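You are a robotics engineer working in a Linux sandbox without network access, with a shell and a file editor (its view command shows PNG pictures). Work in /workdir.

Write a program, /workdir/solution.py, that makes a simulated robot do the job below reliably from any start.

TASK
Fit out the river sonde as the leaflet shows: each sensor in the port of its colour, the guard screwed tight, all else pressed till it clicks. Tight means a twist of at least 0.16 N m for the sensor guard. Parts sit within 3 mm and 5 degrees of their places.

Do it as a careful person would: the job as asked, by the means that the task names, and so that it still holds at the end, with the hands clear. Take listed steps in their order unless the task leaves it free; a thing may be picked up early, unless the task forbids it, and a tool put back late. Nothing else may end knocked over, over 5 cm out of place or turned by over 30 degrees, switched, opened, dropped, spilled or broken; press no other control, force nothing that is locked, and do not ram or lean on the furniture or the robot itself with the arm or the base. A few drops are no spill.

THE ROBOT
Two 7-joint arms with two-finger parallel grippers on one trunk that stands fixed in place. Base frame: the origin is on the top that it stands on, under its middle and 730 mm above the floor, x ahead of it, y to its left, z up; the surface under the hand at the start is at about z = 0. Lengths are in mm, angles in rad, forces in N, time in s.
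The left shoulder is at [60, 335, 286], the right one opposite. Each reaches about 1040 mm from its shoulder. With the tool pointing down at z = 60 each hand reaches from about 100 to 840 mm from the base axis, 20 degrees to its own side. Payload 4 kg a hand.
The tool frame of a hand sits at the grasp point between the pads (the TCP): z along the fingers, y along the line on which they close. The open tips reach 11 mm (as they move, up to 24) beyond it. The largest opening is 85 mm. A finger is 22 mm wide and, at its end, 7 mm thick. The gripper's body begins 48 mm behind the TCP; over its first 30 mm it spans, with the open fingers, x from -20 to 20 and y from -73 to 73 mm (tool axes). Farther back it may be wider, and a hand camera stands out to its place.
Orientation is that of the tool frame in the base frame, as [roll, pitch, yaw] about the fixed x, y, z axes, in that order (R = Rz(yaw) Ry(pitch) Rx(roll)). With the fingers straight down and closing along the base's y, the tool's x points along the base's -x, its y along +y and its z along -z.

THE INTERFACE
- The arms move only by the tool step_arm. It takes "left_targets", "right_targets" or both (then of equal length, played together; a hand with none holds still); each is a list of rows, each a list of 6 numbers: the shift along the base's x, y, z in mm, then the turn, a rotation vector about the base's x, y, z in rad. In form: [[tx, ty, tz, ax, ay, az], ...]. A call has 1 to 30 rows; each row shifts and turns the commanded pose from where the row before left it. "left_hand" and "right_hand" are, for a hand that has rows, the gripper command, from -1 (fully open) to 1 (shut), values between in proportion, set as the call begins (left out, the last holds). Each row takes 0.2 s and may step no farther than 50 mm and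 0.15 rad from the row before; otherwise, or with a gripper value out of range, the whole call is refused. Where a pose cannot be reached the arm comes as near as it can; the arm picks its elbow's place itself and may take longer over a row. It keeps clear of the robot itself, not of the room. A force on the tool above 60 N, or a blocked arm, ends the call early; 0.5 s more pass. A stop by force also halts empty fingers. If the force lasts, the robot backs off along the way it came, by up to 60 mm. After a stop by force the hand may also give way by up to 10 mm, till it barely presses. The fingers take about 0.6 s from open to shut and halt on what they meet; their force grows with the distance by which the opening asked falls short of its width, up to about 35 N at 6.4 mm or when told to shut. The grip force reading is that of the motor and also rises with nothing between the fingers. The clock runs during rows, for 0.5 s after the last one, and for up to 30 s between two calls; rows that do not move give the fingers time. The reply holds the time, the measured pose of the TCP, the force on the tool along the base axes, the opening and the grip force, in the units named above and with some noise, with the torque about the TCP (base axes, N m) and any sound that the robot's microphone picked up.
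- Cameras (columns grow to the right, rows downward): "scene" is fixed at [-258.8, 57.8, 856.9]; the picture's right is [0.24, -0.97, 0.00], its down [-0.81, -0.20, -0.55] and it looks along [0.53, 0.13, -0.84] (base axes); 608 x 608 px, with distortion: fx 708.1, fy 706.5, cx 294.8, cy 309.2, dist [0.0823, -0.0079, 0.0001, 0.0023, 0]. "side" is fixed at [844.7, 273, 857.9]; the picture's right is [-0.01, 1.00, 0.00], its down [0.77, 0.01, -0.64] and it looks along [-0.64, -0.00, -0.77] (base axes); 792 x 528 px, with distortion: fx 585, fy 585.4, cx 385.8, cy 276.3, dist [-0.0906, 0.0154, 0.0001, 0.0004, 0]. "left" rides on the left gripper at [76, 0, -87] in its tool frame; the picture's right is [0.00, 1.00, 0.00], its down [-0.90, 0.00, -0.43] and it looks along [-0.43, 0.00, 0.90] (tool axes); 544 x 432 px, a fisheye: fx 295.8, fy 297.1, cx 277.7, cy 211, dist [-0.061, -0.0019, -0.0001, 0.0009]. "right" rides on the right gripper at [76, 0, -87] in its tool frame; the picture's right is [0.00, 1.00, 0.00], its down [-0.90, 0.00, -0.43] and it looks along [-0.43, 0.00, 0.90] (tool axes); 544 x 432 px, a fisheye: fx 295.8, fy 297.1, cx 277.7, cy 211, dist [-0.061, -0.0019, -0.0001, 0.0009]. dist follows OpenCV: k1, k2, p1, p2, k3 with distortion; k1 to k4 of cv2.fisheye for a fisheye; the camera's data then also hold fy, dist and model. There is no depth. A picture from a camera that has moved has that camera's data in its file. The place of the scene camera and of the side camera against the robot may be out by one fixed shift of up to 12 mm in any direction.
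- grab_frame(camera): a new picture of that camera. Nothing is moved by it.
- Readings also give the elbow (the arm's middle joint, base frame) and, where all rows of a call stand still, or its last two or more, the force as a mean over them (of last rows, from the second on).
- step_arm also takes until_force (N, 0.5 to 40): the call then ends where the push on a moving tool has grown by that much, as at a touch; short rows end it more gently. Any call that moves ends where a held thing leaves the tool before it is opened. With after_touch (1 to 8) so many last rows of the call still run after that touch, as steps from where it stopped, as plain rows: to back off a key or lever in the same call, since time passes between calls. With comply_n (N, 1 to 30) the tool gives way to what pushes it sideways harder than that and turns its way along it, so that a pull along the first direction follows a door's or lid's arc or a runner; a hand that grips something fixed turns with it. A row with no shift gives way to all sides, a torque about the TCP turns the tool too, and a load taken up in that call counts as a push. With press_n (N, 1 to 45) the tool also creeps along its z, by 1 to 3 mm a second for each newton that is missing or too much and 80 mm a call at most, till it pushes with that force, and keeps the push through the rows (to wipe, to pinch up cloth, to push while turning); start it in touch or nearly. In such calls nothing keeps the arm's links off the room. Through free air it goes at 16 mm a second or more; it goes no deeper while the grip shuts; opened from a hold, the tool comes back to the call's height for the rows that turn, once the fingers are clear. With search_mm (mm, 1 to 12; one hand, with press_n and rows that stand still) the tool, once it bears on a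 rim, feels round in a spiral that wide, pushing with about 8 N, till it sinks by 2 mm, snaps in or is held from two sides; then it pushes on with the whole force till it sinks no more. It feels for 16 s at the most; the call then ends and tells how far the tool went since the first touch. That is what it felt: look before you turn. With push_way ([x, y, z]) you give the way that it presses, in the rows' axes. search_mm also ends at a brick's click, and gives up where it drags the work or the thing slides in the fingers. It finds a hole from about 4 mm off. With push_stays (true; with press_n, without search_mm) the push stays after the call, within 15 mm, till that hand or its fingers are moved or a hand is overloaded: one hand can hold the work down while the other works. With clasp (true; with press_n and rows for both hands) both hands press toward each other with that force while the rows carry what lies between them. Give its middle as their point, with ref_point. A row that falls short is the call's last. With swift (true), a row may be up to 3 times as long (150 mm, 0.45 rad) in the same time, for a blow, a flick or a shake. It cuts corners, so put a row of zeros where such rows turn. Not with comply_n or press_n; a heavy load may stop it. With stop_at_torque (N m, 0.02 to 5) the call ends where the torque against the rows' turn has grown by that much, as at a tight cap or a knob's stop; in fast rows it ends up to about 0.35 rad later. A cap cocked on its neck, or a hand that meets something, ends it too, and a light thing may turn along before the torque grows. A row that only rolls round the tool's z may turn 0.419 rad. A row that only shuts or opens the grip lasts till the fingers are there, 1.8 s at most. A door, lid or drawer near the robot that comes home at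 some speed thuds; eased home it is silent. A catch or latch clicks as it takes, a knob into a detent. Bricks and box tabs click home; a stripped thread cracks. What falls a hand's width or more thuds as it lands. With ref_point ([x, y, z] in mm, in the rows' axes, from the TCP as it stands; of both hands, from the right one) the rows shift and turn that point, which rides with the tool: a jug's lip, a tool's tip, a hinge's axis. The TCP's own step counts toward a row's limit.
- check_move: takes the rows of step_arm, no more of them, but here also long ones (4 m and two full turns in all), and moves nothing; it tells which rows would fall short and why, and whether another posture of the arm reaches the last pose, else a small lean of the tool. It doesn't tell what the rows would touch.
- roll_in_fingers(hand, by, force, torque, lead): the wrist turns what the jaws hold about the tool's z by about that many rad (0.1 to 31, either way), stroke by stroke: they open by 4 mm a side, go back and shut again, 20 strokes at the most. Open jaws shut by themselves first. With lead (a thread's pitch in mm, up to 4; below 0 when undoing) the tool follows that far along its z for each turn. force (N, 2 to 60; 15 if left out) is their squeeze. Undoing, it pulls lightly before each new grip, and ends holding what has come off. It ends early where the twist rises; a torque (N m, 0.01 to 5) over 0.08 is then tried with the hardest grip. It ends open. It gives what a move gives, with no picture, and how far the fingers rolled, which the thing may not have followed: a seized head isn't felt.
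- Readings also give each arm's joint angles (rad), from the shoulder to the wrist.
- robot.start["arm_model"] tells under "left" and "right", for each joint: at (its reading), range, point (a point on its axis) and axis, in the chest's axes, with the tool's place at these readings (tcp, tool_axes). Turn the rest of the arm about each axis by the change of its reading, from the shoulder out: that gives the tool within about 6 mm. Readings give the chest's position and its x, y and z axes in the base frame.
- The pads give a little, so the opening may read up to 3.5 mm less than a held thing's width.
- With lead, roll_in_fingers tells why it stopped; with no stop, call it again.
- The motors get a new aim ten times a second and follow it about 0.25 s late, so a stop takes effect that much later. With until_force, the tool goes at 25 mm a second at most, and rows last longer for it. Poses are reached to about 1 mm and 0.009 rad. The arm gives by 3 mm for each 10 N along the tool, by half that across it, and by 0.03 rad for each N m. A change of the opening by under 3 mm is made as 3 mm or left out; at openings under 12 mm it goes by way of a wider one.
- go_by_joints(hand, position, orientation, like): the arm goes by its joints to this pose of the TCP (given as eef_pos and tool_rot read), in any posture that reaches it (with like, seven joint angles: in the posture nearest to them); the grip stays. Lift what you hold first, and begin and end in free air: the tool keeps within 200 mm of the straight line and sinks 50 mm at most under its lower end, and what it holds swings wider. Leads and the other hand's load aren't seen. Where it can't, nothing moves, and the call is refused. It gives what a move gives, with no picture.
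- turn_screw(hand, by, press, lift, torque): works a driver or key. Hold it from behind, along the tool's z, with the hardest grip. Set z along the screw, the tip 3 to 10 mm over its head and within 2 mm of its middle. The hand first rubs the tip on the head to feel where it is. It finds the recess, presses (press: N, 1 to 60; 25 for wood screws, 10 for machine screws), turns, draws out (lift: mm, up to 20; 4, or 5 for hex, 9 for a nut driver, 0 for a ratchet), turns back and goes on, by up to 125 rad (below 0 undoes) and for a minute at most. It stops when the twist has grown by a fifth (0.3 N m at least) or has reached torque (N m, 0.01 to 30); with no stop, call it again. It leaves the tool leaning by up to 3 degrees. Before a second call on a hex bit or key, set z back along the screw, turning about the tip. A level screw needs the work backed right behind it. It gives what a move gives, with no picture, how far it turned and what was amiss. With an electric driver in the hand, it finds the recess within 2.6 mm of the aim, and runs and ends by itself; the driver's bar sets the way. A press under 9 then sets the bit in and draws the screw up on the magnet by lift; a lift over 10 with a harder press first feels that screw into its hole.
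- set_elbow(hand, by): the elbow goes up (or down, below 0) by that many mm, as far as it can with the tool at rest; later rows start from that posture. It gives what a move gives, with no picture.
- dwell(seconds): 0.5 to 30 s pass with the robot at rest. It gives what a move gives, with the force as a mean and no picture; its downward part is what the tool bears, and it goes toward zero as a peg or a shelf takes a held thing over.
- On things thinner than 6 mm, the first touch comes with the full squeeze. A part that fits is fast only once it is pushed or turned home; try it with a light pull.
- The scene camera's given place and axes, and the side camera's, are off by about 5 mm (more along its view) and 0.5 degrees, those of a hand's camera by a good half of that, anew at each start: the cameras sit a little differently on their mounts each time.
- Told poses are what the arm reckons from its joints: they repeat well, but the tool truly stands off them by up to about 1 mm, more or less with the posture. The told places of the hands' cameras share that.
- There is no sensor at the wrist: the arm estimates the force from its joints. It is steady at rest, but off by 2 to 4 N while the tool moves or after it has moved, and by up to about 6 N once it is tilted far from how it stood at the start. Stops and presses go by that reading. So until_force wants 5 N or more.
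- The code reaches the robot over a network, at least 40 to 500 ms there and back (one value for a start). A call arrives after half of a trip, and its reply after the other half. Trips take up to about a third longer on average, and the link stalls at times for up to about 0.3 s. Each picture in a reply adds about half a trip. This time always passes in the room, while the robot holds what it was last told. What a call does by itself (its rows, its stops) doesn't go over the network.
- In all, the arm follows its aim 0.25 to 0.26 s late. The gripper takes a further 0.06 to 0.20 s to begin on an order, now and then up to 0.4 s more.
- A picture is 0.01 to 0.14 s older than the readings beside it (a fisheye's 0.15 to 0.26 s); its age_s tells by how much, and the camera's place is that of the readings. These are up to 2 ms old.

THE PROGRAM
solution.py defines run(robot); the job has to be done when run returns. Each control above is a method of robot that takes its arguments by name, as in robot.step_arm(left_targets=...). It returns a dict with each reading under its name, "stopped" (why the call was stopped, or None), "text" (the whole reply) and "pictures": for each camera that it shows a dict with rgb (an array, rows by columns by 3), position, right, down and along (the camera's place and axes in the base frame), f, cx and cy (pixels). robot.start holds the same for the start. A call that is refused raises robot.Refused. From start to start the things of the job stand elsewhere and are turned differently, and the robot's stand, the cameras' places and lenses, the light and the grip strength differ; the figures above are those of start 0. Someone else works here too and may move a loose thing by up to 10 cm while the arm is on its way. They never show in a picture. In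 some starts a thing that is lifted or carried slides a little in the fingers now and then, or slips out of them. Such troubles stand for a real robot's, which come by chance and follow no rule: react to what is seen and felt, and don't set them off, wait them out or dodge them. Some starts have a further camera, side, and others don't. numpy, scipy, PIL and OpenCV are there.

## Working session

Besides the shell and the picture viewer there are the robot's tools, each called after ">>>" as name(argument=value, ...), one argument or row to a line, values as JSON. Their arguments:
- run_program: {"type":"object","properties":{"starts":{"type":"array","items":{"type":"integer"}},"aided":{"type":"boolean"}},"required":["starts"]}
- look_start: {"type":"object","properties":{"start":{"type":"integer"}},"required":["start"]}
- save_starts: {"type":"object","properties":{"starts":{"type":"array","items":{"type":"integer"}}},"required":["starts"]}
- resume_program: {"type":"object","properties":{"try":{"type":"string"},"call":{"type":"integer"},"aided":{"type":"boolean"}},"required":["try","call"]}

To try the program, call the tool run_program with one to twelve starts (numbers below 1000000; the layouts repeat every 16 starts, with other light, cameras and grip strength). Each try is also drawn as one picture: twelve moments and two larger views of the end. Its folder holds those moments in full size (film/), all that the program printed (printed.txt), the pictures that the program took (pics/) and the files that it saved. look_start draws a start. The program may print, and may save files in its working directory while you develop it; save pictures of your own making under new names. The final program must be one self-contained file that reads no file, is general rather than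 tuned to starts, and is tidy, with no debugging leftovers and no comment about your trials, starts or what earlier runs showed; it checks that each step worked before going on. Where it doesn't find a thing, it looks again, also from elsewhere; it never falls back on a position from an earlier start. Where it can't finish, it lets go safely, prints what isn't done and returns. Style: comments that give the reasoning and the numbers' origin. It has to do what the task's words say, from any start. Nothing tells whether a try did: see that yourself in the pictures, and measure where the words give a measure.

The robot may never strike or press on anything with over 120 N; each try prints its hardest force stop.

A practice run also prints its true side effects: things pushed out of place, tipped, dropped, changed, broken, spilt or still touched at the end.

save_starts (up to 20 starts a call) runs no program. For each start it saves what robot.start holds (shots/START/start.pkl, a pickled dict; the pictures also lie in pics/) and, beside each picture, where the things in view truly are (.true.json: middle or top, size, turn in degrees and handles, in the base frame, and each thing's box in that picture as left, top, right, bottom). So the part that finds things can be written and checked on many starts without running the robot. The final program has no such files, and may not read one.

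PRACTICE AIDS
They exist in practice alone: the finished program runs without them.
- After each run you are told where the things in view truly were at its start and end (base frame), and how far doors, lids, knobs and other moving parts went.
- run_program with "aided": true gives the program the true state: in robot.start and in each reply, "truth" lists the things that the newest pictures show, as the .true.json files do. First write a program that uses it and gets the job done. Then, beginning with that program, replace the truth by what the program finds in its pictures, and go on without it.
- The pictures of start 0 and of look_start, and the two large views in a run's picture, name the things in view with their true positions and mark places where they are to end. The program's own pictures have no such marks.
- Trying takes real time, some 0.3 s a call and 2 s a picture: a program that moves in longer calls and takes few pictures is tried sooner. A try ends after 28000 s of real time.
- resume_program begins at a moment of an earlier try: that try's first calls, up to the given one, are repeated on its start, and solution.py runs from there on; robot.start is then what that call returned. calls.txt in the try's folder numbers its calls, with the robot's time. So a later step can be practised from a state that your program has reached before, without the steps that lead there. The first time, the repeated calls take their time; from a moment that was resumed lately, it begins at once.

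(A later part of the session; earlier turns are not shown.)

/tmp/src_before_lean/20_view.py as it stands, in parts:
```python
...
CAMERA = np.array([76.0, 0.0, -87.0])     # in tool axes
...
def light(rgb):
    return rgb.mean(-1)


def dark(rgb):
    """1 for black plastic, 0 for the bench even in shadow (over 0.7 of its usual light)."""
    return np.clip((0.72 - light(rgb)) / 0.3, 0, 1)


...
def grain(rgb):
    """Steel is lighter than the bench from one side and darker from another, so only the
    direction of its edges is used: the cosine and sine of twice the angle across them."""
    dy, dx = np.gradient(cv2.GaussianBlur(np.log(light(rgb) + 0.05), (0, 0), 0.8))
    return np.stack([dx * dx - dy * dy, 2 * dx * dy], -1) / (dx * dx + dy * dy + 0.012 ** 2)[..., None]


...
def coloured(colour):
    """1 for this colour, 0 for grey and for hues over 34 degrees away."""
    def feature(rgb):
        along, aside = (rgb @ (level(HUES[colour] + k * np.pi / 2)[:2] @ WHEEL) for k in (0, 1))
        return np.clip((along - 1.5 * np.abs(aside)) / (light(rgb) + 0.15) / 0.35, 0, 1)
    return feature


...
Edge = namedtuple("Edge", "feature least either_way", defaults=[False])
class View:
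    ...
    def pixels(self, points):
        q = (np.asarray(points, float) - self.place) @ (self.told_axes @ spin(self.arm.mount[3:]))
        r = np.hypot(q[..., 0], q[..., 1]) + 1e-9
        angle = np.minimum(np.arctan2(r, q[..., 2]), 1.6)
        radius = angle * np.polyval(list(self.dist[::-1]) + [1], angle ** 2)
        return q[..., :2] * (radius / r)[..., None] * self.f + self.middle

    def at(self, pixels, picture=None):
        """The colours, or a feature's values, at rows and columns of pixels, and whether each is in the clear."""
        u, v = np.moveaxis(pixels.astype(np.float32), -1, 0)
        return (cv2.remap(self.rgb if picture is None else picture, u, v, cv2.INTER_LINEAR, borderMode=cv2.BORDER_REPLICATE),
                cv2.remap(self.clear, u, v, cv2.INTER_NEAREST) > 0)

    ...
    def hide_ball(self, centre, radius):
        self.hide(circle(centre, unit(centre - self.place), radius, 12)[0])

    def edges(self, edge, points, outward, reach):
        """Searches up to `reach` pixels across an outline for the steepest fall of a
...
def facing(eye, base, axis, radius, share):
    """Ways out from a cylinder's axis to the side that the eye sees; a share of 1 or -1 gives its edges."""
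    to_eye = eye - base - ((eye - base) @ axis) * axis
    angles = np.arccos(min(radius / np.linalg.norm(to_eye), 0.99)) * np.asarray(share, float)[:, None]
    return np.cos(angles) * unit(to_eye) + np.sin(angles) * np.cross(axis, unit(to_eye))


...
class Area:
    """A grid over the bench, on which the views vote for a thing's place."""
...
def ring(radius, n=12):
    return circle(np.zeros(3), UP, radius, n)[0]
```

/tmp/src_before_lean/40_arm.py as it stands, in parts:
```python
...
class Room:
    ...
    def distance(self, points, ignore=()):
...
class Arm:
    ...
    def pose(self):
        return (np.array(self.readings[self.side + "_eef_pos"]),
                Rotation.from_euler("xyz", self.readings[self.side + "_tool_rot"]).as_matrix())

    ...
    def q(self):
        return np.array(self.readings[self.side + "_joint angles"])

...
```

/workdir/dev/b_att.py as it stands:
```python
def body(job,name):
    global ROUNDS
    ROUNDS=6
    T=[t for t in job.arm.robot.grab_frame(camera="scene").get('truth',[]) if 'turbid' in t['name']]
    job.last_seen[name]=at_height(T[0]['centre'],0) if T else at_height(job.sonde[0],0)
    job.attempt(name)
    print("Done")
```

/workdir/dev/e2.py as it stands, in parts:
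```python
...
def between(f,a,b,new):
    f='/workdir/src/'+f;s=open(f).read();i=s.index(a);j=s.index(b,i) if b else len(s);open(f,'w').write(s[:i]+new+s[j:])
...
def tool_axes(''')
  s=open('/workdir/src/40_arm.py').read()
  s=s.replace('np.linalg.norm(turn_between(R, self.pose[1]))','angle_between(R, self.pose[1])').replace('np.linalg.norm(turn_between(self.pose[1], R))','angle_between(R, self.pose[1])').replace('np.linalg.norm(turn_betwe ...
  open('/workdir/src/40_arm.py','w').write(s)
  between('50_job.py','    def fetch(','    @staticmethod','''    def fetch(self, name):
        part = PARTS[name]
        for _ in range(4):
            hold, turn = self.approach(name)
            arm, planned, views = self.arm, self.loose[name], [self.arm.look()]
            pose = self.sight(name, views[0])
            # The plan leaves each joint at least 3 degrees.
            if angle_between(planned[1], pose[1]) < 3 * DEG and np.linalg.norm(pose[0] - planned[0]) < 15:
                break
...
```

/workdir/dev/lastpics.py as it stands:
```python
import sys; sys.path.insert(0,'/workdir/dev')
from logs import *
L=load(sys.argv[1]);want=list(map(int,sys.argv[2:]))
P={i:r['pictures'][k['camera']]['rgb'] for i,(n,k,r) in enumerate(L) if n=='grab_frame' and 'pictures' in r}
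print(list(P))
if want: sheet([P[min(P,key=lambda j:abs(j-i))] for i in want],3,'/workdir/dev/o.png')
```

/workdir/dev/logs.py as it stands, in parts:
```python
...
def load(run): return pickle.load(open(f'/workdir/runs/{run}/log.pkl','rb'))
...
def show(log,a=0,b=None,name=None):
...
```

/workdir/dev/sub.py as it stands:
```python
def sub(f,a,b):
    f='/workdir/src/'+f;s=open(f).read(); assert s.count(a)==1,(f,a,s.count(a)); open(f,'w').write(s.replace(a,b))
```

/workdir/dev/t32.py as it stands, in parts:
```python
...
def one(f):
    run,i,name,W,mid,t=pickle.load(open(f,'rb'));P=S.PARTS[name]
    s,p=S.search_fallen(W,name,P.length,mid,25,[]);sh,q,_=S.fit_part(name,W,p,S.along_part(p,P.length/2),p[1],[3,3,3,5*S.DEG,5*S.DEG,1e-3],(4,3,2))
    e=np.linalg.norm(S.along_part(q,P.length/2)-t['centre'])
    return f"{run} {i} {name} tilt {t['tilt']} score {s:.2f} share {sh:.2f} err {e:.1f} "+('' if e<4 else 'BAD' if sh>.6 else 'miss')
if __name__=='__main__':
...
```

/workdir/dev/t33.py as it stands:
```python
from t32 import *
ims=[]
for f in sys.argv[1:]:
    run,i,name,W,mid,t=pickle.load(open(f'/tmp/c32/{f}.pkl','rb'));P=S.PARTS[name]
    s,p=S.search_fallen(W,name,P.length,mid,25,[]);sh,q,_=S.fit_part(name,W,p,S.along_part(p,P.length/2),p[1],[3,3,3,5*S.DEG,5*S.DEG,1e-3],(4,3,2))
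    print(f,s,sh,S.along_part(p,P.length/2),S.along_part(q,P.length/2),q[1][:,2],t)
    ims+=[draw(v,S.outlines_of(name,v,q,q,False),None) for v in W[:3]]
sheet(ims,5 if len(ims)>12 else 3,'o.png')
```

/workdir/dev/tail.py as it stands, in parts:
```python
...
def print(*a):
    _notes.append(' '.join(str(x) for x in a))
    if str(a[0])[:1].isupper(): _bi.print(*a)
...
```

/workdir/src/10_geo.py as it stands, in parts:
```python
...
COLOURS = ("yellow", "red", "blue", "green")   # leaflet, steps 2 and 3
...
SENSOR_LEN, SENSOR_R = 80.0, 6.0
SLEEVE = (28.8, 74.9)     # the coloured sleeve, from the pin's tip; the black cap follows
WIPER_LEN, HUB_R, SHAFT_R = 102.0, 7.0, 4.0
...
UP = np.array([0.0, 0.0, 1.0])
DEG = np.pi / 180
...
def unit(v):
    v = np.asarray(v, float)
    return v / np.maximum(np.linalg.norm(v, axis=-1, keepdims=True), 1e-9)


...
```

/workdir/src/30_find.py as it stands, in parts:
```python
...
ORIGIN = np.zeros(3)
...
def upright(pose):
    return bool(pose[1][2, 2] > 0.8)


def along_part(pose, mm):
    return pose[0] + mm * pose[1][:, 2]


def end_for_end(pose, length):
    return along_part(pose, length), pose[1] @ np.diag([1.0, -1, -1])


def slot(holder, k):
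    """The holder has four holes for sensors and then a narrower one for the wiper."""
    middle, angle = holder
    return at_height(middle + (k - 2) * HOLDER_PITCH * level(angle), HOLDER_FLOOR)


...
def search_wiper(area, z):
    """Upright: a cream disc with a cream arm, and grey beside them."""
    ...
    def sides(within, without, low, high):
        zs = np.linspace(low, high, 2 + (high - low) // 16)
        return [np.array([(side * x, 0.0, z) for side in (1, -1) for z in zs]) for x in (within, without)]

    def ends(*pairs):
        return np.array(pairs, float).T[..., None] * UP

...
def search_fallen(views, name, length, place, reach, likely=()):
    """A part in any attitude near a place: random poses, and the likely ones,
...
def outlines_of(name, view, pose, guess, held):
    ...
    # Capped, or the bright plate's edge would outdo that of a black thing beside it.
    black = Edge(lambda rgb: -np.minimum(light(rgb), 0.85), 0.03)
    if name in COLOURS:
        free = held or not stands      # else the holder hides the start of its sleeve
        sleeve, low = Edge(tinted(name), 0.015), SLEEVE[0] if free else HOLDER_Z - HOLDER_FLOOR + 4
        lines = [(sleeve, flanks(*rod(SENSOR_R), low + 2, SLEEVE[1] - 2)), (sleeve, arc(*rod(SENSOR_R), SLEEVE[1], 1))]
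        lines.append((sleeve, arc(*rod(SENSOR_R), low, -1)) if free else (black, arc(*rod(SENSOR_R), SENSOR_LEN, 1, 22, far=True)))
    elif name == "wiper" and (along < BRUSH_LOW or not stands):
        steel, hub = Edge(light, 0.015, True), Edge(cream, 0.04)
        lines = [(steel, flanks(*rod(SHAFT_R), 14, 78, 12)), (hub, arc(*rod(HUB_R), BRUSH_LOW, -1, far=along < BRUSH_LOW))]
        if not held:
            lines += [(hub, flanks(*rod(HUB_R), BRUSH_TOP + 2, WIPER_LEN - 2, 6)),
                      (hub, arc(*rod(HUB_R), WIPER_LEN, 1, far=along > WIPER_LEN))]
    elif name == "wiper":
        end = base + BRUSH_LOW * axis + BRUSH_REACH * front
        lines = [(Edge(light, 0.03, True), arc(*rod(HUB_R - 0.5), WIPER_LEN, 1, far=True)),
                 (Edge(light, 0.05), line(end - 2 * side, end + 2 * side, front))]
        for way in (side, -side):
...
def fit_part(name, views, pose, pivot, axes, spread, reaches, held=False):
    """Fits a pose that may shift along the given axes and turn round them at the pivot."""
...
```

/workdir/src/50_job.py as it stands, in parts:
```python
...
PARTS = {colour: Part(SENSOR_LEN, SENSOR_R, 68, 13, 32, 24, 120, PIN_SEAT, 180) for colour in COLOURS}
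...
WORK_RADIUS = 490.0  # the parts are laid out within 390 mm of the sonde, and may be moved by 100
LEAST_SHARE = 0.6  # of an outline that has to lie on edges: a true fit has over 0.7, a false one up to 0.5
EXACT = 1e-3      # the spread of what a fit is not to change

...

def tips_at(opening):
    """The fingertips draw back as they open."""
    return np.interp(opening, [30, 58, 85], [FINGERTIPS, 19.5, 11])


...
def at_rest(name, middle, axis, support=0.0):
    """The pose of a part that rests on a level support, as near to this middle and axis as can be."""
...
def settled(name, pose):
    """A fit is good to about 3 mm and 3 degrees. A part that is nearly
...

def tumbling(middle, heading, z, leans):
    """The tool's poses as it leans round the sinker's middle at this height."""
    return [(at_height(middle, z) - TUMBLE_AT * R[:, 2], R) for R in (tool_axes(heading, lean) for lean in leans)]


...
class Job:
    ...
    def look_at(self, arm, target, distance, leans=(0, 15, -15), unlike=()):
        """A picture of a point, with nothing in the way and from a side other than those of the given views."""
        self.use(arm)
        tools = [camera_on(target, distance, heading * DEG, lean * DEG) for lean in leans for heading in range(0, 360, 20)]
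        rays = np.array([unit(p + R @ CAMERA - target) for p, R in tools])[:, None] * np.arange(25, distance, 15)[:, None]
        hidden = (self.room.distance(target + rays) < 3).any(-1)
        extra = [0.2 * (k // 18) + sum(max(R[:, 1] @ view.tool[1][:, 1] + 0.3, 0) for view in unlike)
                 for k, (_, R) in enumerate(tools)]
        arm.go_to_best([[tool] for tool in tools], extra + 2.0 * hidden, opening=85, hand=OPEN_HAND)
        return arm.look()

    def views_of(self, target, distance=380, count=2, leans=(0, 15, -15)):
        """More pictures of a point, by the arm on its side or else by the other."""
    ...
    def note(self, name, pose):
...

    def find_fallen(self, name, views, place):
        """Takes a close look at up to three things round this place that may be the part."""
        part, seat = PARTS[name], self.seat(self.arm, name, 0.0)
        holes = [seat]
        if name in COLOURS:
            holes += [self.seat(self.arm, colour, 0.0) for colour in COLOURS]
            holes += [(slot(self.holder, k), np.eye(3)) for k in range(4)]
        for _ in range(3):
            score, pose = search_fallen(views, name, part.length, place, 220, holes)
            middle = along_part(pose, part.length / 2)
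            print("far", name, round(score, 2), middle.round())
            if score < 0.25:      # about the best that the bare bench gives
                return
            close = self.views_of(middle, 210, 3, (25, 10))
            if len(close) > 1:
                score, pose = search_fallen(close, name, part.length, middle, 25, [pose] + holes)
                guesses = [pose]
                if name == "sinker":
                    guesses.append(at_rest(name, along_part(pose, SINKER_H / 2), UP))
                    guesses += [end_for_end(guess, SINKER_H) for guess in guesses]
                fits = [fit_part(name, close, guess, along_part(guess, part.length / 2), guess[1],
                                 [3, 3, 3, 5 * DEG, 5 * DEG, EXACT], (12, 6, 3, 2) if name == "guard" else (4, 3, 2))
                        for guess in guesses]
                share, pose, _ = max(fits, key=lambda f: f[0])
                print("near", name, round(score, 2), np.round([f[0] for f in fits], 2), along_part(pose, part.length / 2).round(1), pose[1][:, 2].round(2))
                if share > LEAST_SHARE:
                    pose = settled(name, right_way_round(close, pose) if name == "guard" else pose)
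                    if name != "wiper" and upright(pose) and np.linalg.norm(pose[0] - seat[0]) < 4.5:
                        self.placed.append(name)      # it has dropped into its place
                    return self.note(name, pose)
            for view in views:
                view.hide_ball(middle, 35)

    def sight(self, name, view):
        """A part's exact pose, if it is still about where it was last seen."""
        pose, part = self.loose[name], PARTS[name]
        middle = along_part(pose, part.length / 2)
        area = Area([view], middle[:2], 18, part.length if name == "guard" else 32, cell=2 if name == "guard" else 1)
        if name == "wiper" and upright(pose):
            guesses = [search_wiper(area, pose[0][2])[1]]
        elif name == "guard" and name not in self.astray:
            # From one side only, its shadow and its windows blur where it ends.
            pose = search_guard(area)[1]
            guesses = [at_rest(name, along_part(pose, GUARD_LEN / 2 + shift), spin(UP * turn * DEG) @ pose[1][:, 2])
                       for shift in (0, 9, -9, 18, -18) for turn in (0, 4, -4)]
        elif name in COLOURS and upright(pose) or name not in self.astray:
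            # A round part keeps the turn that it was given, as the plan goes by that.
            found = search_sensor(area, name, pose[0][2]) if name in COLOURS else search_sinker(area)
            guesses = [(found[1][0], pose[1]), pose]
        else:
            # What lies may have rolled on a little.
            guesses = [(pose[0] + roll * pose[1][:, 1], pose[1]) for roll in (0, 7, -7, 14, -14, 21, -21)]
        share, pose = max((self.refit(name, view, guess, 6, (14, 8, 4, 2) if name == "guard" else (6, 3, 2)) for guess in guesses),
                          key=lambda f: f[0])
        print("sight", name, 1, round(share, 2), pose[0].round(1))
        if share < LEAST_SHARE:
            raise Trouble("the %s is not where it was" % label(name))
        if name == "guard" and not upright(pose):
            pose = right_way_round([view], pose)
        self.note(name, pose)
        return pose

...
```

View /workdir/dev/o.png

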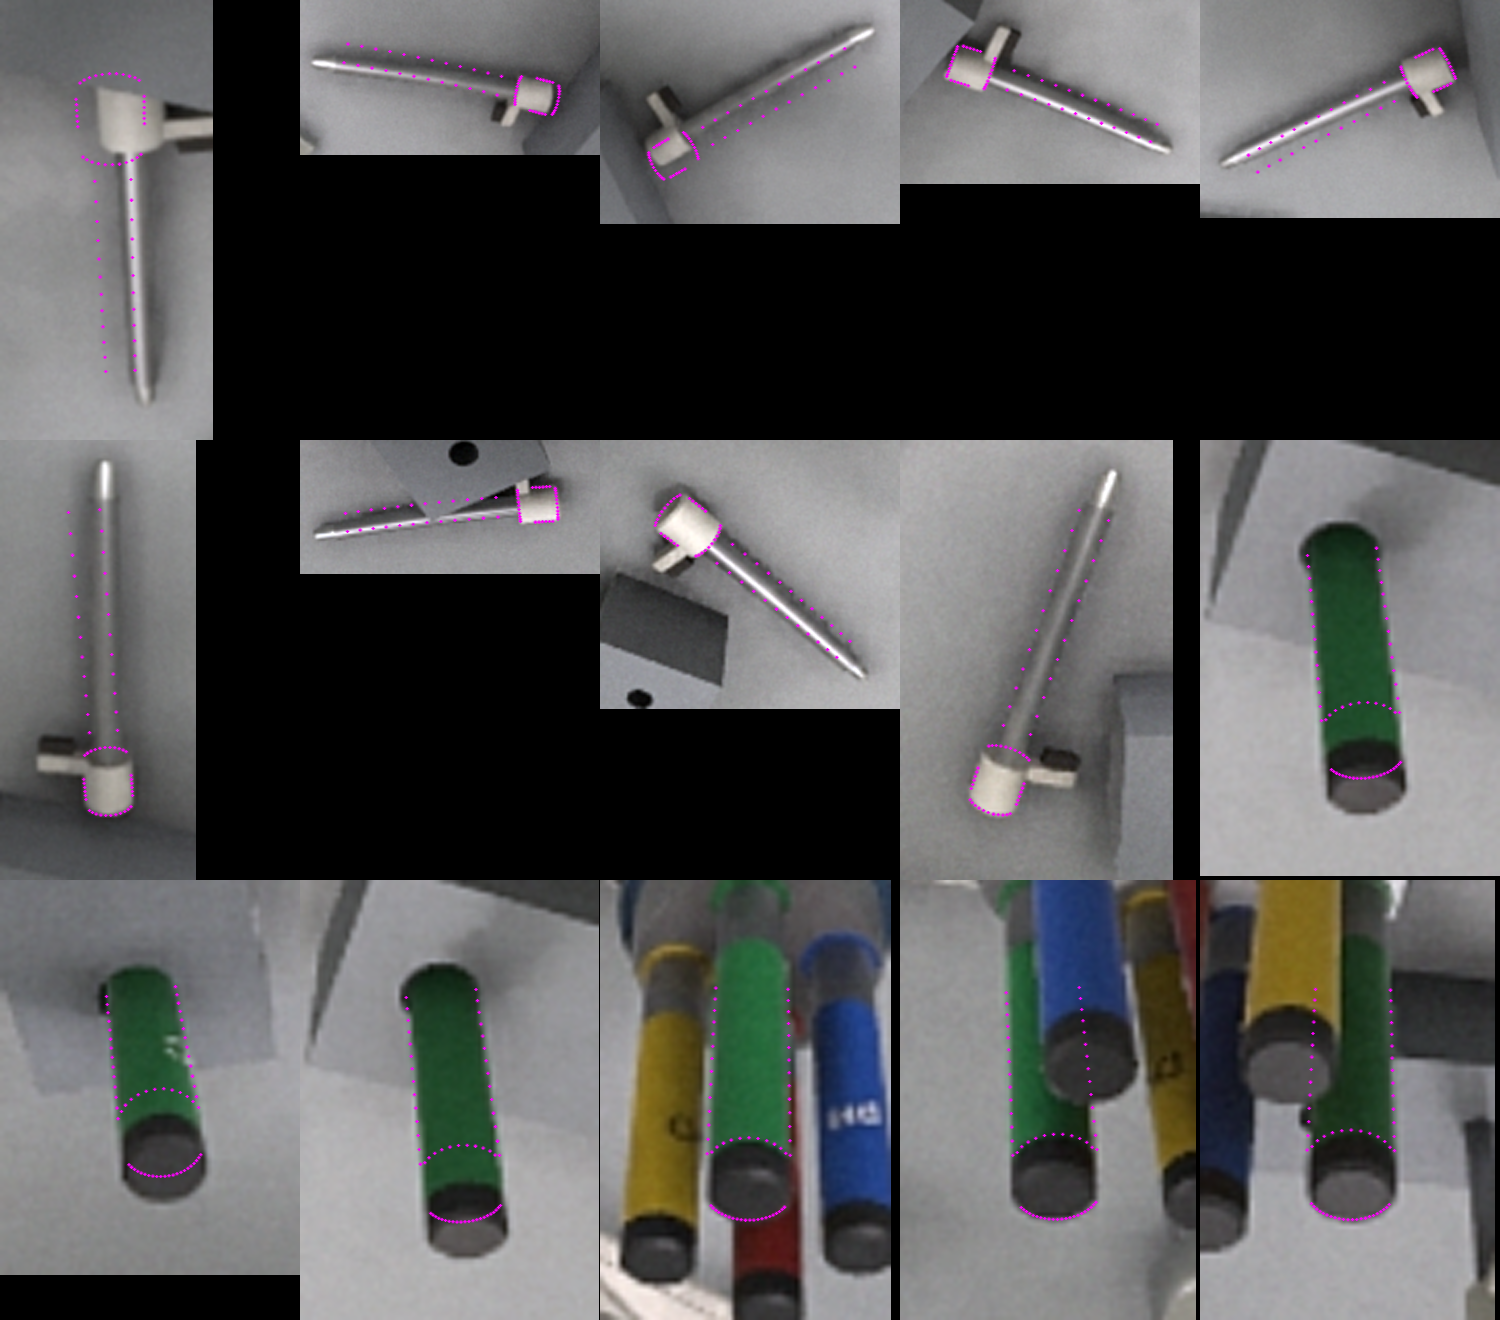

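```bash
cd /workdir/dev; export OMP_NUM_THREADS=1; cat > /tmp/e.py <<'E'
import sys; sys.path.insert(0,'/workdir/dev')
from sub import sub
from e2 import between
between('30_find.py','    def ends(*pairs):','    # The rim of whichever','''    def ends(radius, *pairs):
        return np.array(pairs, float).T[..., None] * UP - [0, radius, 0]

    def hub(rgb):
        return (np.log(rgb.min(-1) + 0.05) + 3 * np.clip(rgb[..., 0] - rgb[..., 2], -0.1, 0.1)) / 0.3

    def steel(rgb):
        return -np.log(light(rgb) + 0.05) / 0.12      # round steel has dark flanks under any light

    def patterned(rgb):
        return np.maximum(np.linalg.norm(grain(rgb), axis=-1), dark(rgb))

    if name in COLOURS:
        tint = coloured(name)
        return [(0.55, tint, *sides(2, 11, 33, 71)), (0.25, tint, *ends(5, (33, 24), (71, 79))), (0.2, dark, *ends(5, (78, 21)))]
    if name == "wiper":
        return [(0.2, hub, *sides(3, 12, 96, 98)), (0.2, hub, *ends(5, (97, 110), (92, 78))),
                (0.3, steel, *sides(3, 7.5, 14, 72)), (0.3, steel, *sides(3, 0, 14, 72))]
    if name == "guard":
        return [(0.7, dark, *sides(24, 36, 6, 116)), (0.3, dark, *ends(0, (10, -20), (112, 142)))]
''')
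between('30_find.py','def right_way_round(views, pose):','    base, axis, change','''def cap_on_top(views, pose):
    """A sensor's pose, right way round: its sleeve looks alike both ways, but the cap is darker than the steel."""
    def lightness(pose):
        cap, axis = along_part(pose, (SLEEVE[1] + SENSOR_LEN) / 2), pose[1][:, 2]
        spots = [view.pixels(cap + SENSOR_R * facing(view.place, cap, axis, SENSOR_R, np.linspace(-0.4, 0.4, 7))) for view in views]
        return sum(np.log(light(view.at(pixels[None])[0]) + 0.05).mean() for view, pixels in zip(views, spots))

    return min(pose, end_for_end(pose, sum(SLEEVE)), key=lightness)


def right_way_round(views, pose):
    """The guard's pose with the longer band at its base. At 27 mm from an end the short
    band has given way to windows, while the long one still looks as it does at 20."""
''')
E
python3 /tmp/e.py; ./build.sh; sed -i 's/^    e=np.linalg.norm(S.along/    if name in S.COLOURS: q=S.cap_on_top(W,q)\n    e=np.linalg.norm(S.along/' t32.py; (ulimit -v 3000000; timeout 500 python3 t32.py); python3 t33.py 024_start3_0378 024_start3_0429 024_start7_0393 023_start1_0245 027_start8_0057
```

```text
023_start0 119 red tilt 90 score 1.00 share 0.99 err 1.3 
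023_start0 184 red tilt 90 score 1.00 share 0.98 err 1.4 
023_start0 290 green tilt 90 score 0.96 share 0.87 err 1.3 
023_start0 402 green tilt 90 score 0.99 share 0.93 err 1.2 
023_start0 442 green tilt 90 score 0.99 share 0.96 err 1.4 
023_start1 116 red tilt 82 score 0.99 share 0.99 err 1.6 
023_start1 245 green tilt 8 score 0.95 share 0.92 err 1.4 
023_start2 120 red tilt 90 score 1.00 share 0.96 err 0.7 
023_start2 241 green tilt 90 score 0.99 share 0.97 err 1.1 
023_start3 117 red tilt 90 score 0.99 share 1.00 err 1.0 
023_start3 242 green tilt 82 score 0.98 share 0.99 err 0.8 
023_start3 472 green tilt 90 score 0.99 share 0.92 err 0.7 
023_start4 125 red tilt 90 score 0.99 share 0.99 err 1.0 
023_start4 242 green tilt 0 score 0.69 share 0.60 err 4.4 miss
023_start5 126 red tilt 90 score 1.00 share 0.98 err 1.9 
023_start5 248 green tilt 90 score 1.00 share 0.89 err 1.1 
024_start2 118 red tilt 90 score 1.00 share 0.97 err 1.1 
024_start2 321 red tilt 90 score 1.00 share 0.93 err 0.2 
024_start3 114 red tilt 90 score 1.00 share 1.00 err 1.4 
024_start3 258 green tilt 90 score 0.98 share 0.86 err 1.0 
024_start3 378 wiper tilt 88 score 0.90 share 0.55 err 6.8 miss
024_start3 429 wiper tilt 88 score 0.89 share 0.66 err 7.1 BAD
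024_start7 127 red tilt 90 score 1.00 share 0.99 err 0.7 
024_start7 282 green tilt 90 score 0.99 share 0.97 err 1.2 
024_start7 393 wiper tilt 88 score 0.97 share 0.58 err 6.7 miss
024_start8 121 red tilt 99 score 0.94 share 0.95 err 1.3 
024_start8 151 red tilt 99 score 0.95 share 0.90 err 0.7 
024_start8 346 red tilt 99 score 0.98 share 0.90 err 0.6 
024_start8 753 red tilt 99 score 0.98 share 0.79 err 0.6 
024_start9 120 red tilt 90 score 1.00 share 0.90 err 0.9 
024_start9 149 red tilt 90 score 1.00 share 0.87 err 1.1 
024_start9 299 red tilt 90 score 1.00 share 0.87 err 1.3 
027_start8 30 red tilt 99 score 0.74 share 0.23 err 26.2 miss
027_start8 57 red tilt 99 score 0.90 share 0.75 err 0.8 
027_start8 102 red tilt 90 score 0.98 share 0.92 err 0.7 
027_start8 141 red tilt 90 score 0.96 share 0.95 err 0.6 
027_start8 183 red tilt 90 score 0.98 share 0.91 err 1.2 
024_start3_0378 0.90149957 0.5517241379310345 [273.03   6.13   6.46] [274.58   6.41   1.39] [0.73 0.66 0.16] {'name': 'sensor wiper', 'centre': [279.0, 2.0, 4.0], 'size': [14.0, 28.0, 102.0], 'yaw': -60.0, 'tilt': 88, 'foot_top_z': [-7.0, 16.0]}
024_start3_0429 0.88530844 0.6551724137931034 [273.     5.85   7.2 ] [273.39   6.27   3.44] [0.75 0.65 0.11] {'name': 'sensor wiper', 'centre': [279.0, 2.0, 4.0], 'size': [14.0, 28.0, 102.0], 'yaw': -60.0, 'tilt': 88, 'foot_top_z': [-7.0, 16.0]}
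024_start7_0393 0.9693631 0.5804597701149425 [407.89 197.1    6.37] [409.8  197.33   3.21] [1.   0.02 0.1 ] {'name': 'sensor wiper', 'centre': [410.0, 204.0, 4.0], 'size': [14.0, 28.0, 102.0], 'yaw': -78.0, 'tilt': 88, 'foot_top_z': [-7.0, 16.0]}
023_start1_0245 0.945916912976485 0.9180327868852459 [277.76 259.91  44.03] [278.92 259.82  45.92] [-0.06 -0.14  0.99] {'name': 'conductivity sensor', 'centre': [279.0, 259.0, 47.0], 'size': [12.0, 12.0, 80.0], 'yaw': -57.0, 'tilt': 8, 'foot_top_z': [6.0, 88.0]}
027_start8_0057 0.9007818078529989 0.7466666666666667 [259.54 183.07  15.44] [256.85 183.96   8.99] [0.95 0.27 0.15] {'name': 'turbidity sensor', 'centre': [279.0, 190.0, 12.0], 'size': [12.0, 12.0, 80.0], 'yaw': -89.0, 'tilt': 99, 'foot_top_z': [-2.0, 26.0]}
```

View /workdir/dev/o.png

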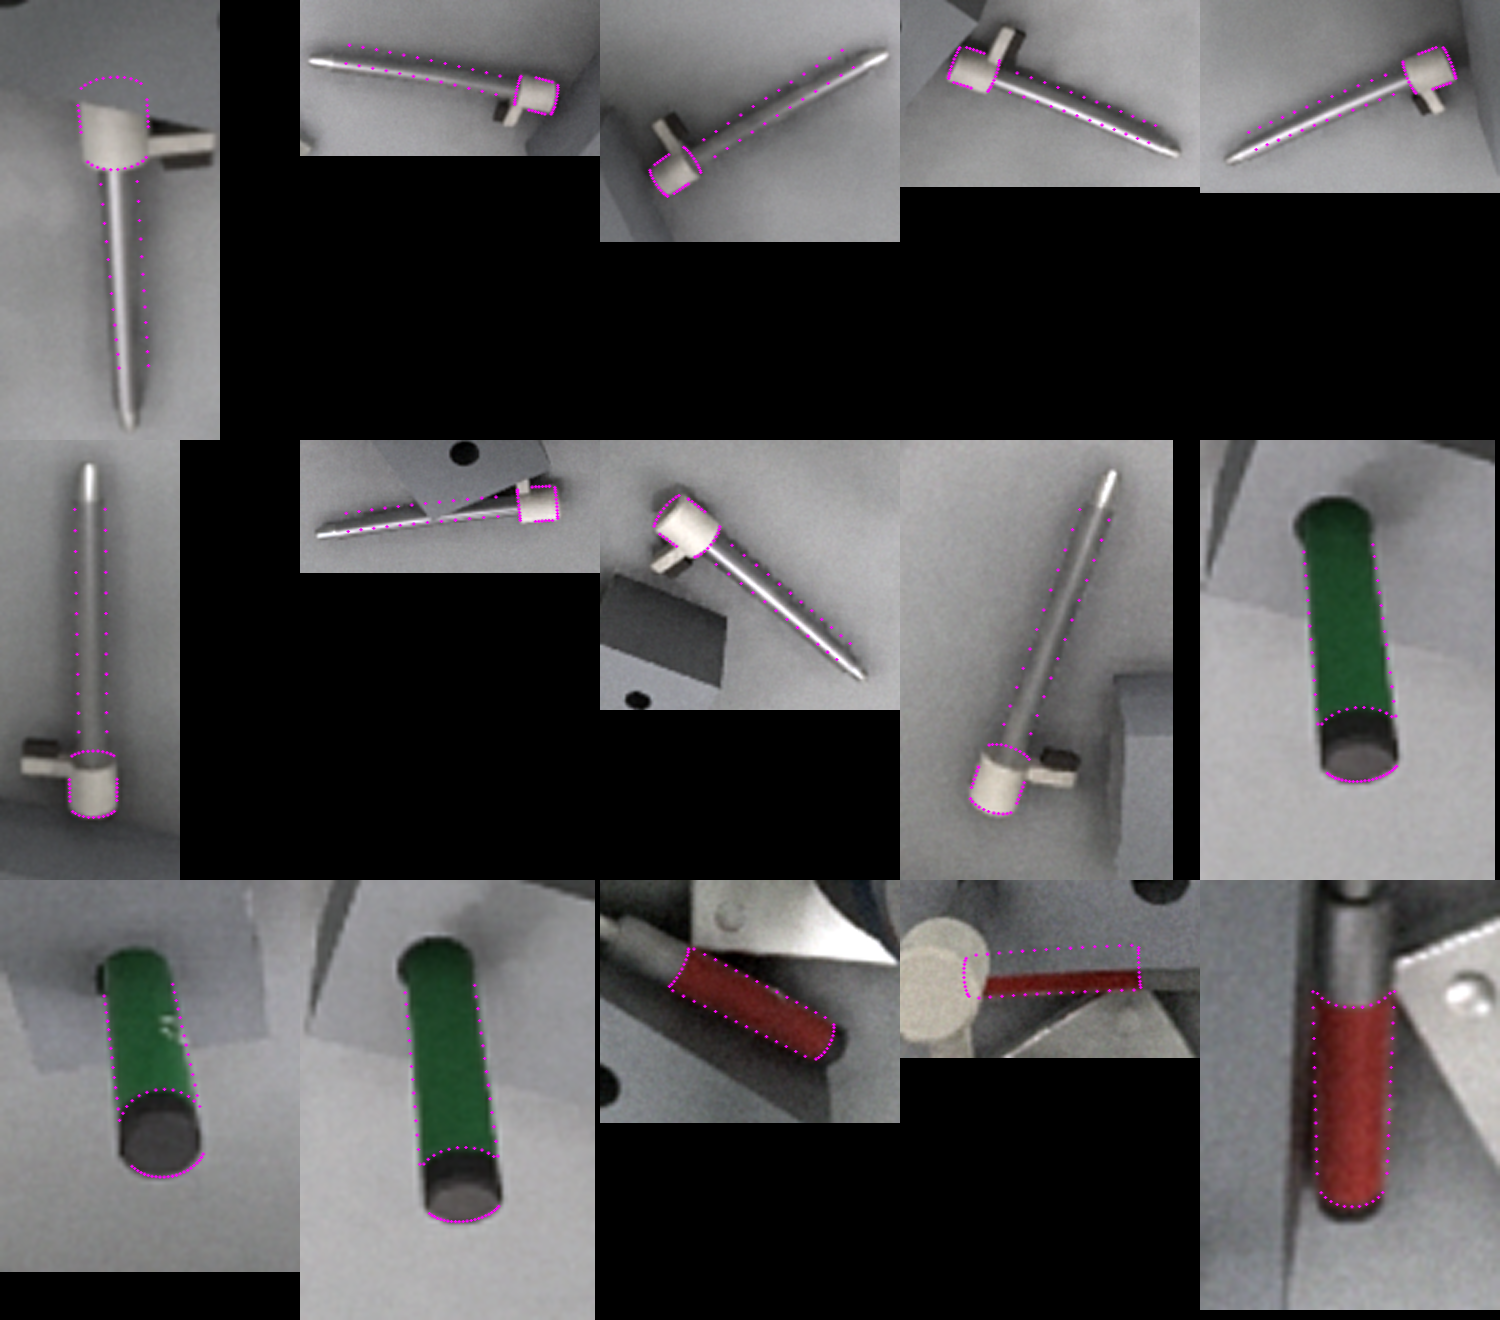

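```bash
cd /workdir/dev; export OMP_NUM_THREADS=1; cat > /tmp/e.py <<'E'
import sys; sys.path.insert(0,'/workdir/dev')
from sub import sub
from e2 import between
sub('30_find.py','''        steel, hub = Edge(light, 0.015, True), Edge(cream, 0.04)
''','''        # On the bench the shaft's flanks are dark, which tells them from the edges of its highlight.
        steel, hub = Edge(lambda rgb: -light(rgb), 0.01, held or stands), Edge(cream, 0.04)
''')
sub('50_job.py','''        rays = np.array([unit(p + R @ CAMERA - target) for p, R in tools])[:, None] * np.arange(25, distance, 15)[:, None]
        hidden = (self.room.distance(target + rays) < 3).any(-1)
''','''        spots, eyes = target + np.vstack([ORIGIN, ring(22, 4)]), np.array([p + R @ CAMERA for p, R in tools])
        rays = spots + unit(eyes[:, None] - spots) * np.arange(25, distance, 12)[:, None, None, None]
        hidden = (self.room.distance(rays) < 2).any(0).mean(1)
''')
sub('50_job.py','extra + 2.0 * hidden','extra + 4 * hidden')
between('50_job.py','    def find_fallen(','    def sight(','''    def find_fallen(self, name, views, place):
        """Takes a close look at up to three things round this place that may be the part."""
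        part, seat = PARTS[name], self.seat(self.arm, name, 0.0)
        holes = [seat]
        if part.radius <= HUB_R:
            holes += [self.seat(self.arm, colour, 0.0) for colour in COLOURS]
            holes += [(slot(self.holder, k), np.eye(3)) for k in range(5)]
        for _ in range(3):
            score, pose = search_fallen(views, name, part.length, place, 220, holes)
            middle = along_part(pose, part.length / 2)
            print("far", name, round(score, 2), middle.round())
            if score < 0.25:      # about the best that the bare bench gives
                return
            close = self.views_of(middle, 210, 3, (25, 10))
            if len(close) > 1:
                share, pose = fit_fallen(close, name, pose, holes)
                print("near", name, round(share, 2), along_part(pose, part.length / 2).round(1), pose[1][:, 2].round(2))
                if share > LEAST_SHARE:
                    if name != "wiper" and upright(pose) and np.linalg.norm(pose[0] - seat[0]) < 4.5:
                        self.placed.append(name)      # it has dropped into its place
                    return self.note(name, pose)
            for view in views:
                view.hide_ball(middle, 35)

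''')
sub('50_job.py','''def tumbling(middle''','''def fit_fallen(views, name, rough, holes):
    """The share that fits and the exact pose of a fallen part, from close views of its rough pose."""
    length = PARTS[name].length
    pose = search_fallen(views, name, length, along_part(rough, length / 2), 25, [rough] + holes)[1]
    middle = along_part(pose, length / 2)
    guesses = [pose] + [hole for hole in holes if np.linalg.norm(along_part(hole, length / 2) - middle) < 15]
    if name == "sinker":
        guesses.append(at_rest(name, middle, UP))
        guesses += [end_for_end(guess, length) for guess in guesses]
    elif name == "wiper":      # standing, it shows its brush more than its shaft
        area = Area(views, along_part(pose, length)[:2], 18, 32, cell=1)
        guesses = [search_wiper(area, guess[0][2])[1] if upright(guess) else guess for guess in guesses]
    share, pose, _ = max((fit_part(name, views, guess, along_part(guess, length / 2), guess[1],
                                   [3, 3, 3, 5 * DEG, 5 * DEG, EXACT], (12, 6, 3, 2) if name == "guard" else (4, 3, 2))
                          for guess in guesses), key=lambda f: f[0])
    if name in COLOURS:
        pose = cap_on_top(views, pose)
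    return share, settled(name, right_way_round(views, pose) if name == "guard" else pose)


def tumbling(middle''')
E
python3 /tmp/e.py; ./build.sh; python3 - <<'E'
s=open('t32.py').read()
a=s.index("    s,p=S.search_fallen");b=s.index("    e=np.linalg")
s=s[:a]+"    s=0;sh,q=S.fit_fallen(W,name,(mid-P.length/2*S.UP,np.eye(3)),[S.Job.seat(None,W[0].arm,name,0.)])\n"+s[b:]
s=s.replace("err {e:.1f} \"","err {e:.1f} {S.along_part(q,P.length/2).round(1)} {q[1][:,2].round(2)}\"")
open('t32.py','w').write(s)
E
(ulimit -v 3000000; timeout 500 python3 t32.py)
```

```text
023_start0 119 red tilt 90 score 0.00 share 0.99 err 1.2 [491.  124.7   6. ] [-0.15 -0.99  0.  ]
023_start0 184 red tilt 90 score 0.00 share 0.98 err 1.4 [563.6 392.9   6. ] [ 0.56 -0.83  0.  ]
023_start0 290 green tilt 90 score 0.00 share 0.87 err 1.1 [415.  232.7   6. ] [0.68 0.73 0.  ]
023_start0 402 green tilt 90 score 0.00 share 0.93 err 1.1 [172.1 491.9   6. ] [-0.63  0.78  0.  ]
023_start0 442 green tilt 90 score 0.00 share 0.96 err 1.2 [171.4 492.9   6. ] [-0.63  0.78  0.  ]
023_start1 116 red tilt 82 score 0.00 share 0.99 err 1.6 [281.7 118.5  10.5] [-0.09 -0.99  0.15]
023_start1 245 green tilt 8 score 0.00 share 0.91 err 1.4 [278.9 259.8  45.9] [-0.06 -0.14  0.99]
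023_start2 120 red tilt 90 score 0.00 share 0.96 err 0.7 [273.5 127.5   6. ] [ 0.97 -0.23  0.  ]
023_start2 241 green tilt 90 score 0.00 share 0.97 err 0.9 [153.3 268.9   6. ] [-0.92 -0.38  0.  ]
023_start3 117 red tilt 90 score 0.00 share 1.00 err 1.0 [291.5  27.8   6. ] [ 0.13 -0.99  0.  ]
023_start3 242 green tilt 82 score 0.00 share 0.99 err 0.8 [267.1 -31.3  10.4] [-0.36 -0.92  0.14]
023_start3 472 green tilt 90 score 0.00 share 0.92 err 0.6 [439.7 199.6   6. ] [ 0.48 -0.88  0.  ]
023_start4 125 red tilt 90 score 0.00 share 0.99 err 1.0 [314.1 206.1   6. ] [0.75 0.66 0.  ]
023_start4 242 green tilt 0 score 0.00 share 0.77 err 0.5 [309.   69.4 113.8] [0. 0. 1.]
023_start5 126 red tilt 90 score 0.00 share 0.98 err 1.3 [196.6 155.2   6. ] [-1.   -0.05  0.  ]
023_start5 248 green tilt 90 score 0.00 share 0.89 err 1.1 [ 322.7 -158.9    6. ] [-0.49  0.87  0.  ]
024_start2 118 red tilt 90 score 0.00 share 0.97 err 1.1 [244.9  98.    6. ] [ 1.   -0.01  0.  ]
024_start2 321 red tilt 90 score 0.00 share 0.93 err 0.1 [245.9  98.    6. ] [ 1. -0.  0.]
024_start3 114 red tilt 90 score 0.00 share 1.00 err 1.1 [284.2  10.7   6. ] [-0.02 -1.    0.  ]
024_start3 258 green tilt 90 score 0.00 share 0.86 err 0.8 [285.2  54.2   6. ] [-0.48  0.88  0.  ]
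024_start3 378 wiper tilt 88 score 0.00 share 0.59 err 7.5 [273.2   6.4   5.6] [0.76 0.65 0.04]miss
024_start3 429 wiper tilt 88 score 0.00 share 0.76 err 7.4 [273.    6.2   5.6] [0.76 0.65 0.04]BAD
024_start7 127 red tilt 90 score 0.00 share 0.99 err 0.6 [461.9 195.6   6. ] [ 0.66 -0.75  0.  ]
024_start7 282 green tilt 90 score 0.00 share 0.97 err 1.2 [386.4 368.   43. ] [-0.05  1.    0.  ]
024_start7 393 wiper tilt 88 score 0.00 share 0.70 err 7.0 [409.6 197.2   5.6] [1.   0.02 0.04]BAD
024_start8 121 red tilt 99 score 0.00 share 0.95 err 1.3 [279.6 190.   13.1] [-0.95 -0.25 -0.15]
024_start8 151 red tilt 99 score 0.00 share 0.90 err 0.7 [279.4 190.1  12.6] [-0.95 -0.26 -0.15]
024_start8 346 red tilt 99 score 0.00 share 0.90 err 0.6 [279.3 190.2  12.5] [-0.95 -0.26 -0.15]
024_start8 753 red tilt 99 score 0.00 share 0.79 err 0.6 [279.4 190.1  12.4] [-0.95 -0.26 -0.15]
024_start9 120 red tilt 90 score 0.00 share 0.90 err 0.7 [192.1 128.7   6. ] [ 0.84 -0.54  0.  ]
024_start9 149 red tilt 90 score 0.00 share 0.87 err 0.9 [191.7 128.8   6. ] [ 0.84 -0.55  0.  ]
024_start9 299 red tilt 90 score 0.00 share 0.87 err 1.1 [192.5 128.9   6. ] [ 0.84 -0.55  0.  ]
027_start8 30 red tilt 99 score 0.00 share 0.23 err 26.2 [254.6 181.7  16.3] [ 0.49 -0.26  0.83]miss
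027_start8 57 red tilt 99 score 0.00 share 0.75 err 0.8 [279.4 190.3  12.6] [-0.95 -0.27 -0.15]
027_start8 102 red tilt 90 score 0.00 share 0.92 err 0.5 [274.2 166.6  14. ] [-0.9   0.44  0.  ]
027_start8 141 red tilt 90 score 0.00 share 0.95 err 0.6 [276.2 165.5  14. ] [-0.91  0.42  0.  ]
027_start8 183 red tilt 90 score 0.00 share 0.91 err 1.0 [283.  163.7  14. ] [-0.94  0.34  0.  ]
```

```bash
cd /workdir/dev; export OMP_NUM_THREADS=1; cat > /tmp/e.py <<'E'
import sys; sys.path.insert(0,'/workdir/dev')
from sub import sub
sub('50_job.py','''LEAST_SHARE = 0.6  # of an outline that has to lie on edges: a true fit has over 0.7, a false one up to 0.5
''','')
sub('50_job.py','''def tips_at(opening):''','''def least_share(name, pose):
    """Of an outline that has to lie on edges. A true fit has over 0.7 and a false one
    up to 0.5, but a wiper that lies loses one flank of its shaft in its own shadow."""
    return 0.48 if name == "wiper" and not upright(pose) else 0.6


def tips_at(opening):''')
s=open('/workdir/src/50_job.py').read().replace('LEAST_SHARE','least_share(name, pose)');open('/workdir/src/50_job.py','w').write(s)
E
python3 /tmp/e.py; sed -i 's/ROUNDS=6/ROUNDS=8/' b_att.py; python3 mkres.py 024_start8 red b_att.py
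```

```text
(no output)
```

>>> resume_program(
  try="024_start8",
  call=121,
  aided=true,
)

```text
start 8: the program ran to its end; ended at 827 s after 216 calls; force stops 0; side effects: none; picture: runs/028_start8/film.png
truly, at the start (base frame, mm): pH sensor middle [325.0, 231.0, 47.0], turned -167.0 degrees; conductivity sensor middle [403.0, 249.0, 47.0], turned -167.0 degrees; optical sensor middle [286.0, 222.0, 47.0], turned -167.0 degrees; turbidity sensor middle [364.0, 240.0, 47.0], turned -167.0 degrees; sensor wiper middle [249.0, 205.0, 58.0], turned -167.0 degrees; sensor guard middle [197.0, -21.0, 29.0], turned -89.0 degrees; steel sinker middle [72.0, 148.0, 13.0], turned -16.0 degrees; sonde leaflet middle [444.0, -77.0, 133.0], turned -138.0 degrees; sensor holder middle [325.0, 231.0, 19.0], turned -167.0 degrees
truly, at the end (base frame, mm): pH sensor middle [324.0, 241.0, 47.0], turned -172.0 degrees; conductivity sensor middle [404.0, 251.0, 47.0], turned -172.0 degrees; optical sensor middle [283.0, 98.0, 113.0], turned -164.0 degrees; turbidity sensor middle [277.0, 200.0, 6.0], turned 102.0 degrees; sensor wiper middle [246.0, 220.0, 58.0], turned -172.0 degrees; sensor guard middle [197.0, -21.0, 29.0], turned -89.0 degrees; steel sinker middle [72.0, 148.0, 13.0], turned -16.0 degrees; sensor holder middle [325.0, 240.0, 19.0], turned -172.0 degrees; sonde leaflet middle [444.0, -77.0, 133.0], turned -138.0 degrees
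Trouble: the red sensor is not where it was
Trouble: the fingers missed the red sensor
Trouble: the red sensor is not where it was
Trouble: the red sensor is not where it was
Stopped the red sensor could not be fitted
```

```bash
cd /workdir/dev; grep -v stock ../runs/028_start8/notes.txt; python3 lastpics.py 028_start8; python3 -c "
from logs import *
import re
L=load('028_start8')
for l in open('../runs/028_start8/notes.txt'):
    if ' drag ' in l: i=int(l.split()[0]);show(L,i,i+3,'turbid')"
```

```text
17 far red 0.9 [256. 183.   7.]
29 near red 0.85 [279.4 190.   12.5] [-0.95 -0.26 -0.15]
38 drag red right [235. 174.  33.] [178. 158.  33.] [ 0.57  0.16 -0.81] [234.5 174.2  35.7]
44 sight red 1 0.2 [255.5 204.    6. ]
44 Trouble: the red sensor is not where it was
63 far red 0.83 [276. 190.  13.]
75 near red 0.81 [278.9 191.4  12.3] [-0.97 -0.21 -0.14]
85 Trouble: the fingers missed the red sensor
102 far red 0.87 [251. 194.   8.]
115 near red 0.91 [276.7 200.    6. ] [-0.98 -0.21  0.  ]
122 drag red right [232. 190.  31.] [153. 173.  31.] [ 0.57  0.12 -0.81] [231.3 190.   36.5]
128 sight red 1 0.0 [237.6 191.5   6. ]
128 Trouble: the red sensor is not where it was
145 far red 0.84 [277. 199.   9.]
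158 near red 0.97 [277.  199.4   6. ] [-0.98 -0.21  0.  ]
168 drag red right [232. 190.  31.] [154. 173.  31.] [ 0.57  0.12 -0.81] [230.8 190.8  36. ]
174 sight red 1 0.0 [237.9 191.1   6. ]
174 Trouble: the red sensor is not where it was
191 far red 0.87 [254. 193.   7.]
204 near red 0.97 [277.4 199.9   6. ] [-0.98 -0.21  0.  ]
212 drag red right [232. 190.  31.] [154. 173.  31.] [ 0.57  0.12 -0.81] [232.1 190.5  36.4]
216 Stopped the red sensor could not be fitted
[2, 8, 12, 17, 21, 25, 29, 44, 53, 57, 63, 67, 71, 75, 93, 97, 102, 107, 111, 115, 128, 136, 140, 145, 149, 153, 158, 174, 182, 186, 191, 196, 200, 204]
38 r (21, [0.0, 0.0, -20.7]) {'until_force': 6} -> (340.0, [234.5, 174.2, 35.7], 'F', [-0.1, 0.2, -0.9], 'w', 0.0)  stopped in row 15 (right hand): the force on the tool changed by as mu [([279.0, 191.0, 12.0], -92.0, 99)]
39 r (15, [-57.9, -15.9, 0.0]) {'press_n': 8, 'push_way': [0, 0, -1]} -> (343.8, [180.5, 159.7, 25.8], 'F', [6.4, 4.0, 9.8], 'w', 0.0)   [([278.0, 191.0, 11.0], -97.0, 98)]
40 r (8, [0.0, 0.0, 80.0])  -> (346.1, [175.2, 157.5, 100.0], 'F', [-0.8, 2.0, -2.1], 'w', 0.0)   [([278.0, 191.0, 11.0], -97.0, 98)]
122 r (24, [0.0, 0.0, -23.2]) {'until_force': 6} -> (566.7, [231.3, 190.0, 36.5], 'F', [1.1, 0.9, -1.9], 'w', 0.0)  stopped in row 17 (right hand): the force on the tool changed by as mu [([277.0, 199.0, 6.0], 102.0, 90)]
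123 r (20, [-78.2, -16.9, 0.0]) {'press_n': 8, 'push_way': [0, 0, -1]} -> (571.5, [158.6, 175.1, 25.7], 'F', [6.0, 3.6, 8.6], 'w', 0.0)   [([277.0, 199.0, 6.0], 102.0, 90)]
124 r (8, [0.0, 0.0, 80.0])  -> (573.8, [153.9, 174.0, 99.7], 'F', [0.0, 1.1, -4.2], 'w', 0.0)   [([277.0, 199.0, 6.0], 102.0, 90)]
168 r (24, [0.0, 0.0, -23.2]) {'until_force': 6} -> (693.8, [230.8, 190.8, 36.0], 'F', [0.7, 1.8, -4.0], 'w', 0.0)  stopped in row 17 (right hand): the force on the tool changed by as mu [([277.0, 200.0, 6.0], 102.0, 90)]
169 r (20, [-78.2, -16.6, 0.0]) {'press_n': 8, 'push_way': [0, 0, -1]} -> (698.5, [159.7, 175.6, 25.8], 'F', [8.4, 0.8, 8.4], 'w', 0.0)   [([277.0, 200.0, 6.0], 102.0, 90)]
170 r (8, [0.0, 0.0, 80.0])  -> (700.9, [153.7, 174.2, 99.5], 'F', [0.2, 1.6, -4.1], 'w', 0.0)   [([277.0, 200.0, 6.0], 102.0, 90)]
212 r (24, [0.0, 0.0, -23.2]) {'until_force': 6} -> (815.1, [232.1, 190.5, 36.4], 'F', [0.8, 0.3, -3.4], 'w', 0.0)  stopped in row 16 (right hand): the force on the tool changed by as mu [([277.0, 200.0, 6.0], 102.0, 90)]
213 r (20, [-78.2, -16.9, 0.0]) {'press_n': 8, 'push_way': [0, 0, -1]} -> (819.8, [159.9, 175.5, 25.8], 'F', [5.8, 3.0, 7.8], 'w', 0.0)   [([277.0, 200.0, 6.0], 102.0, 90)]
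214 r (8, [0.0, 0.0, 80.0])  -> (822.2, [154.8, 174.3, 99.8], 'F', [1.3, 0.7, -2.2], 'w', 0.0)   [([277.0, 200.0, 6.0], 102.0, 90)]
```

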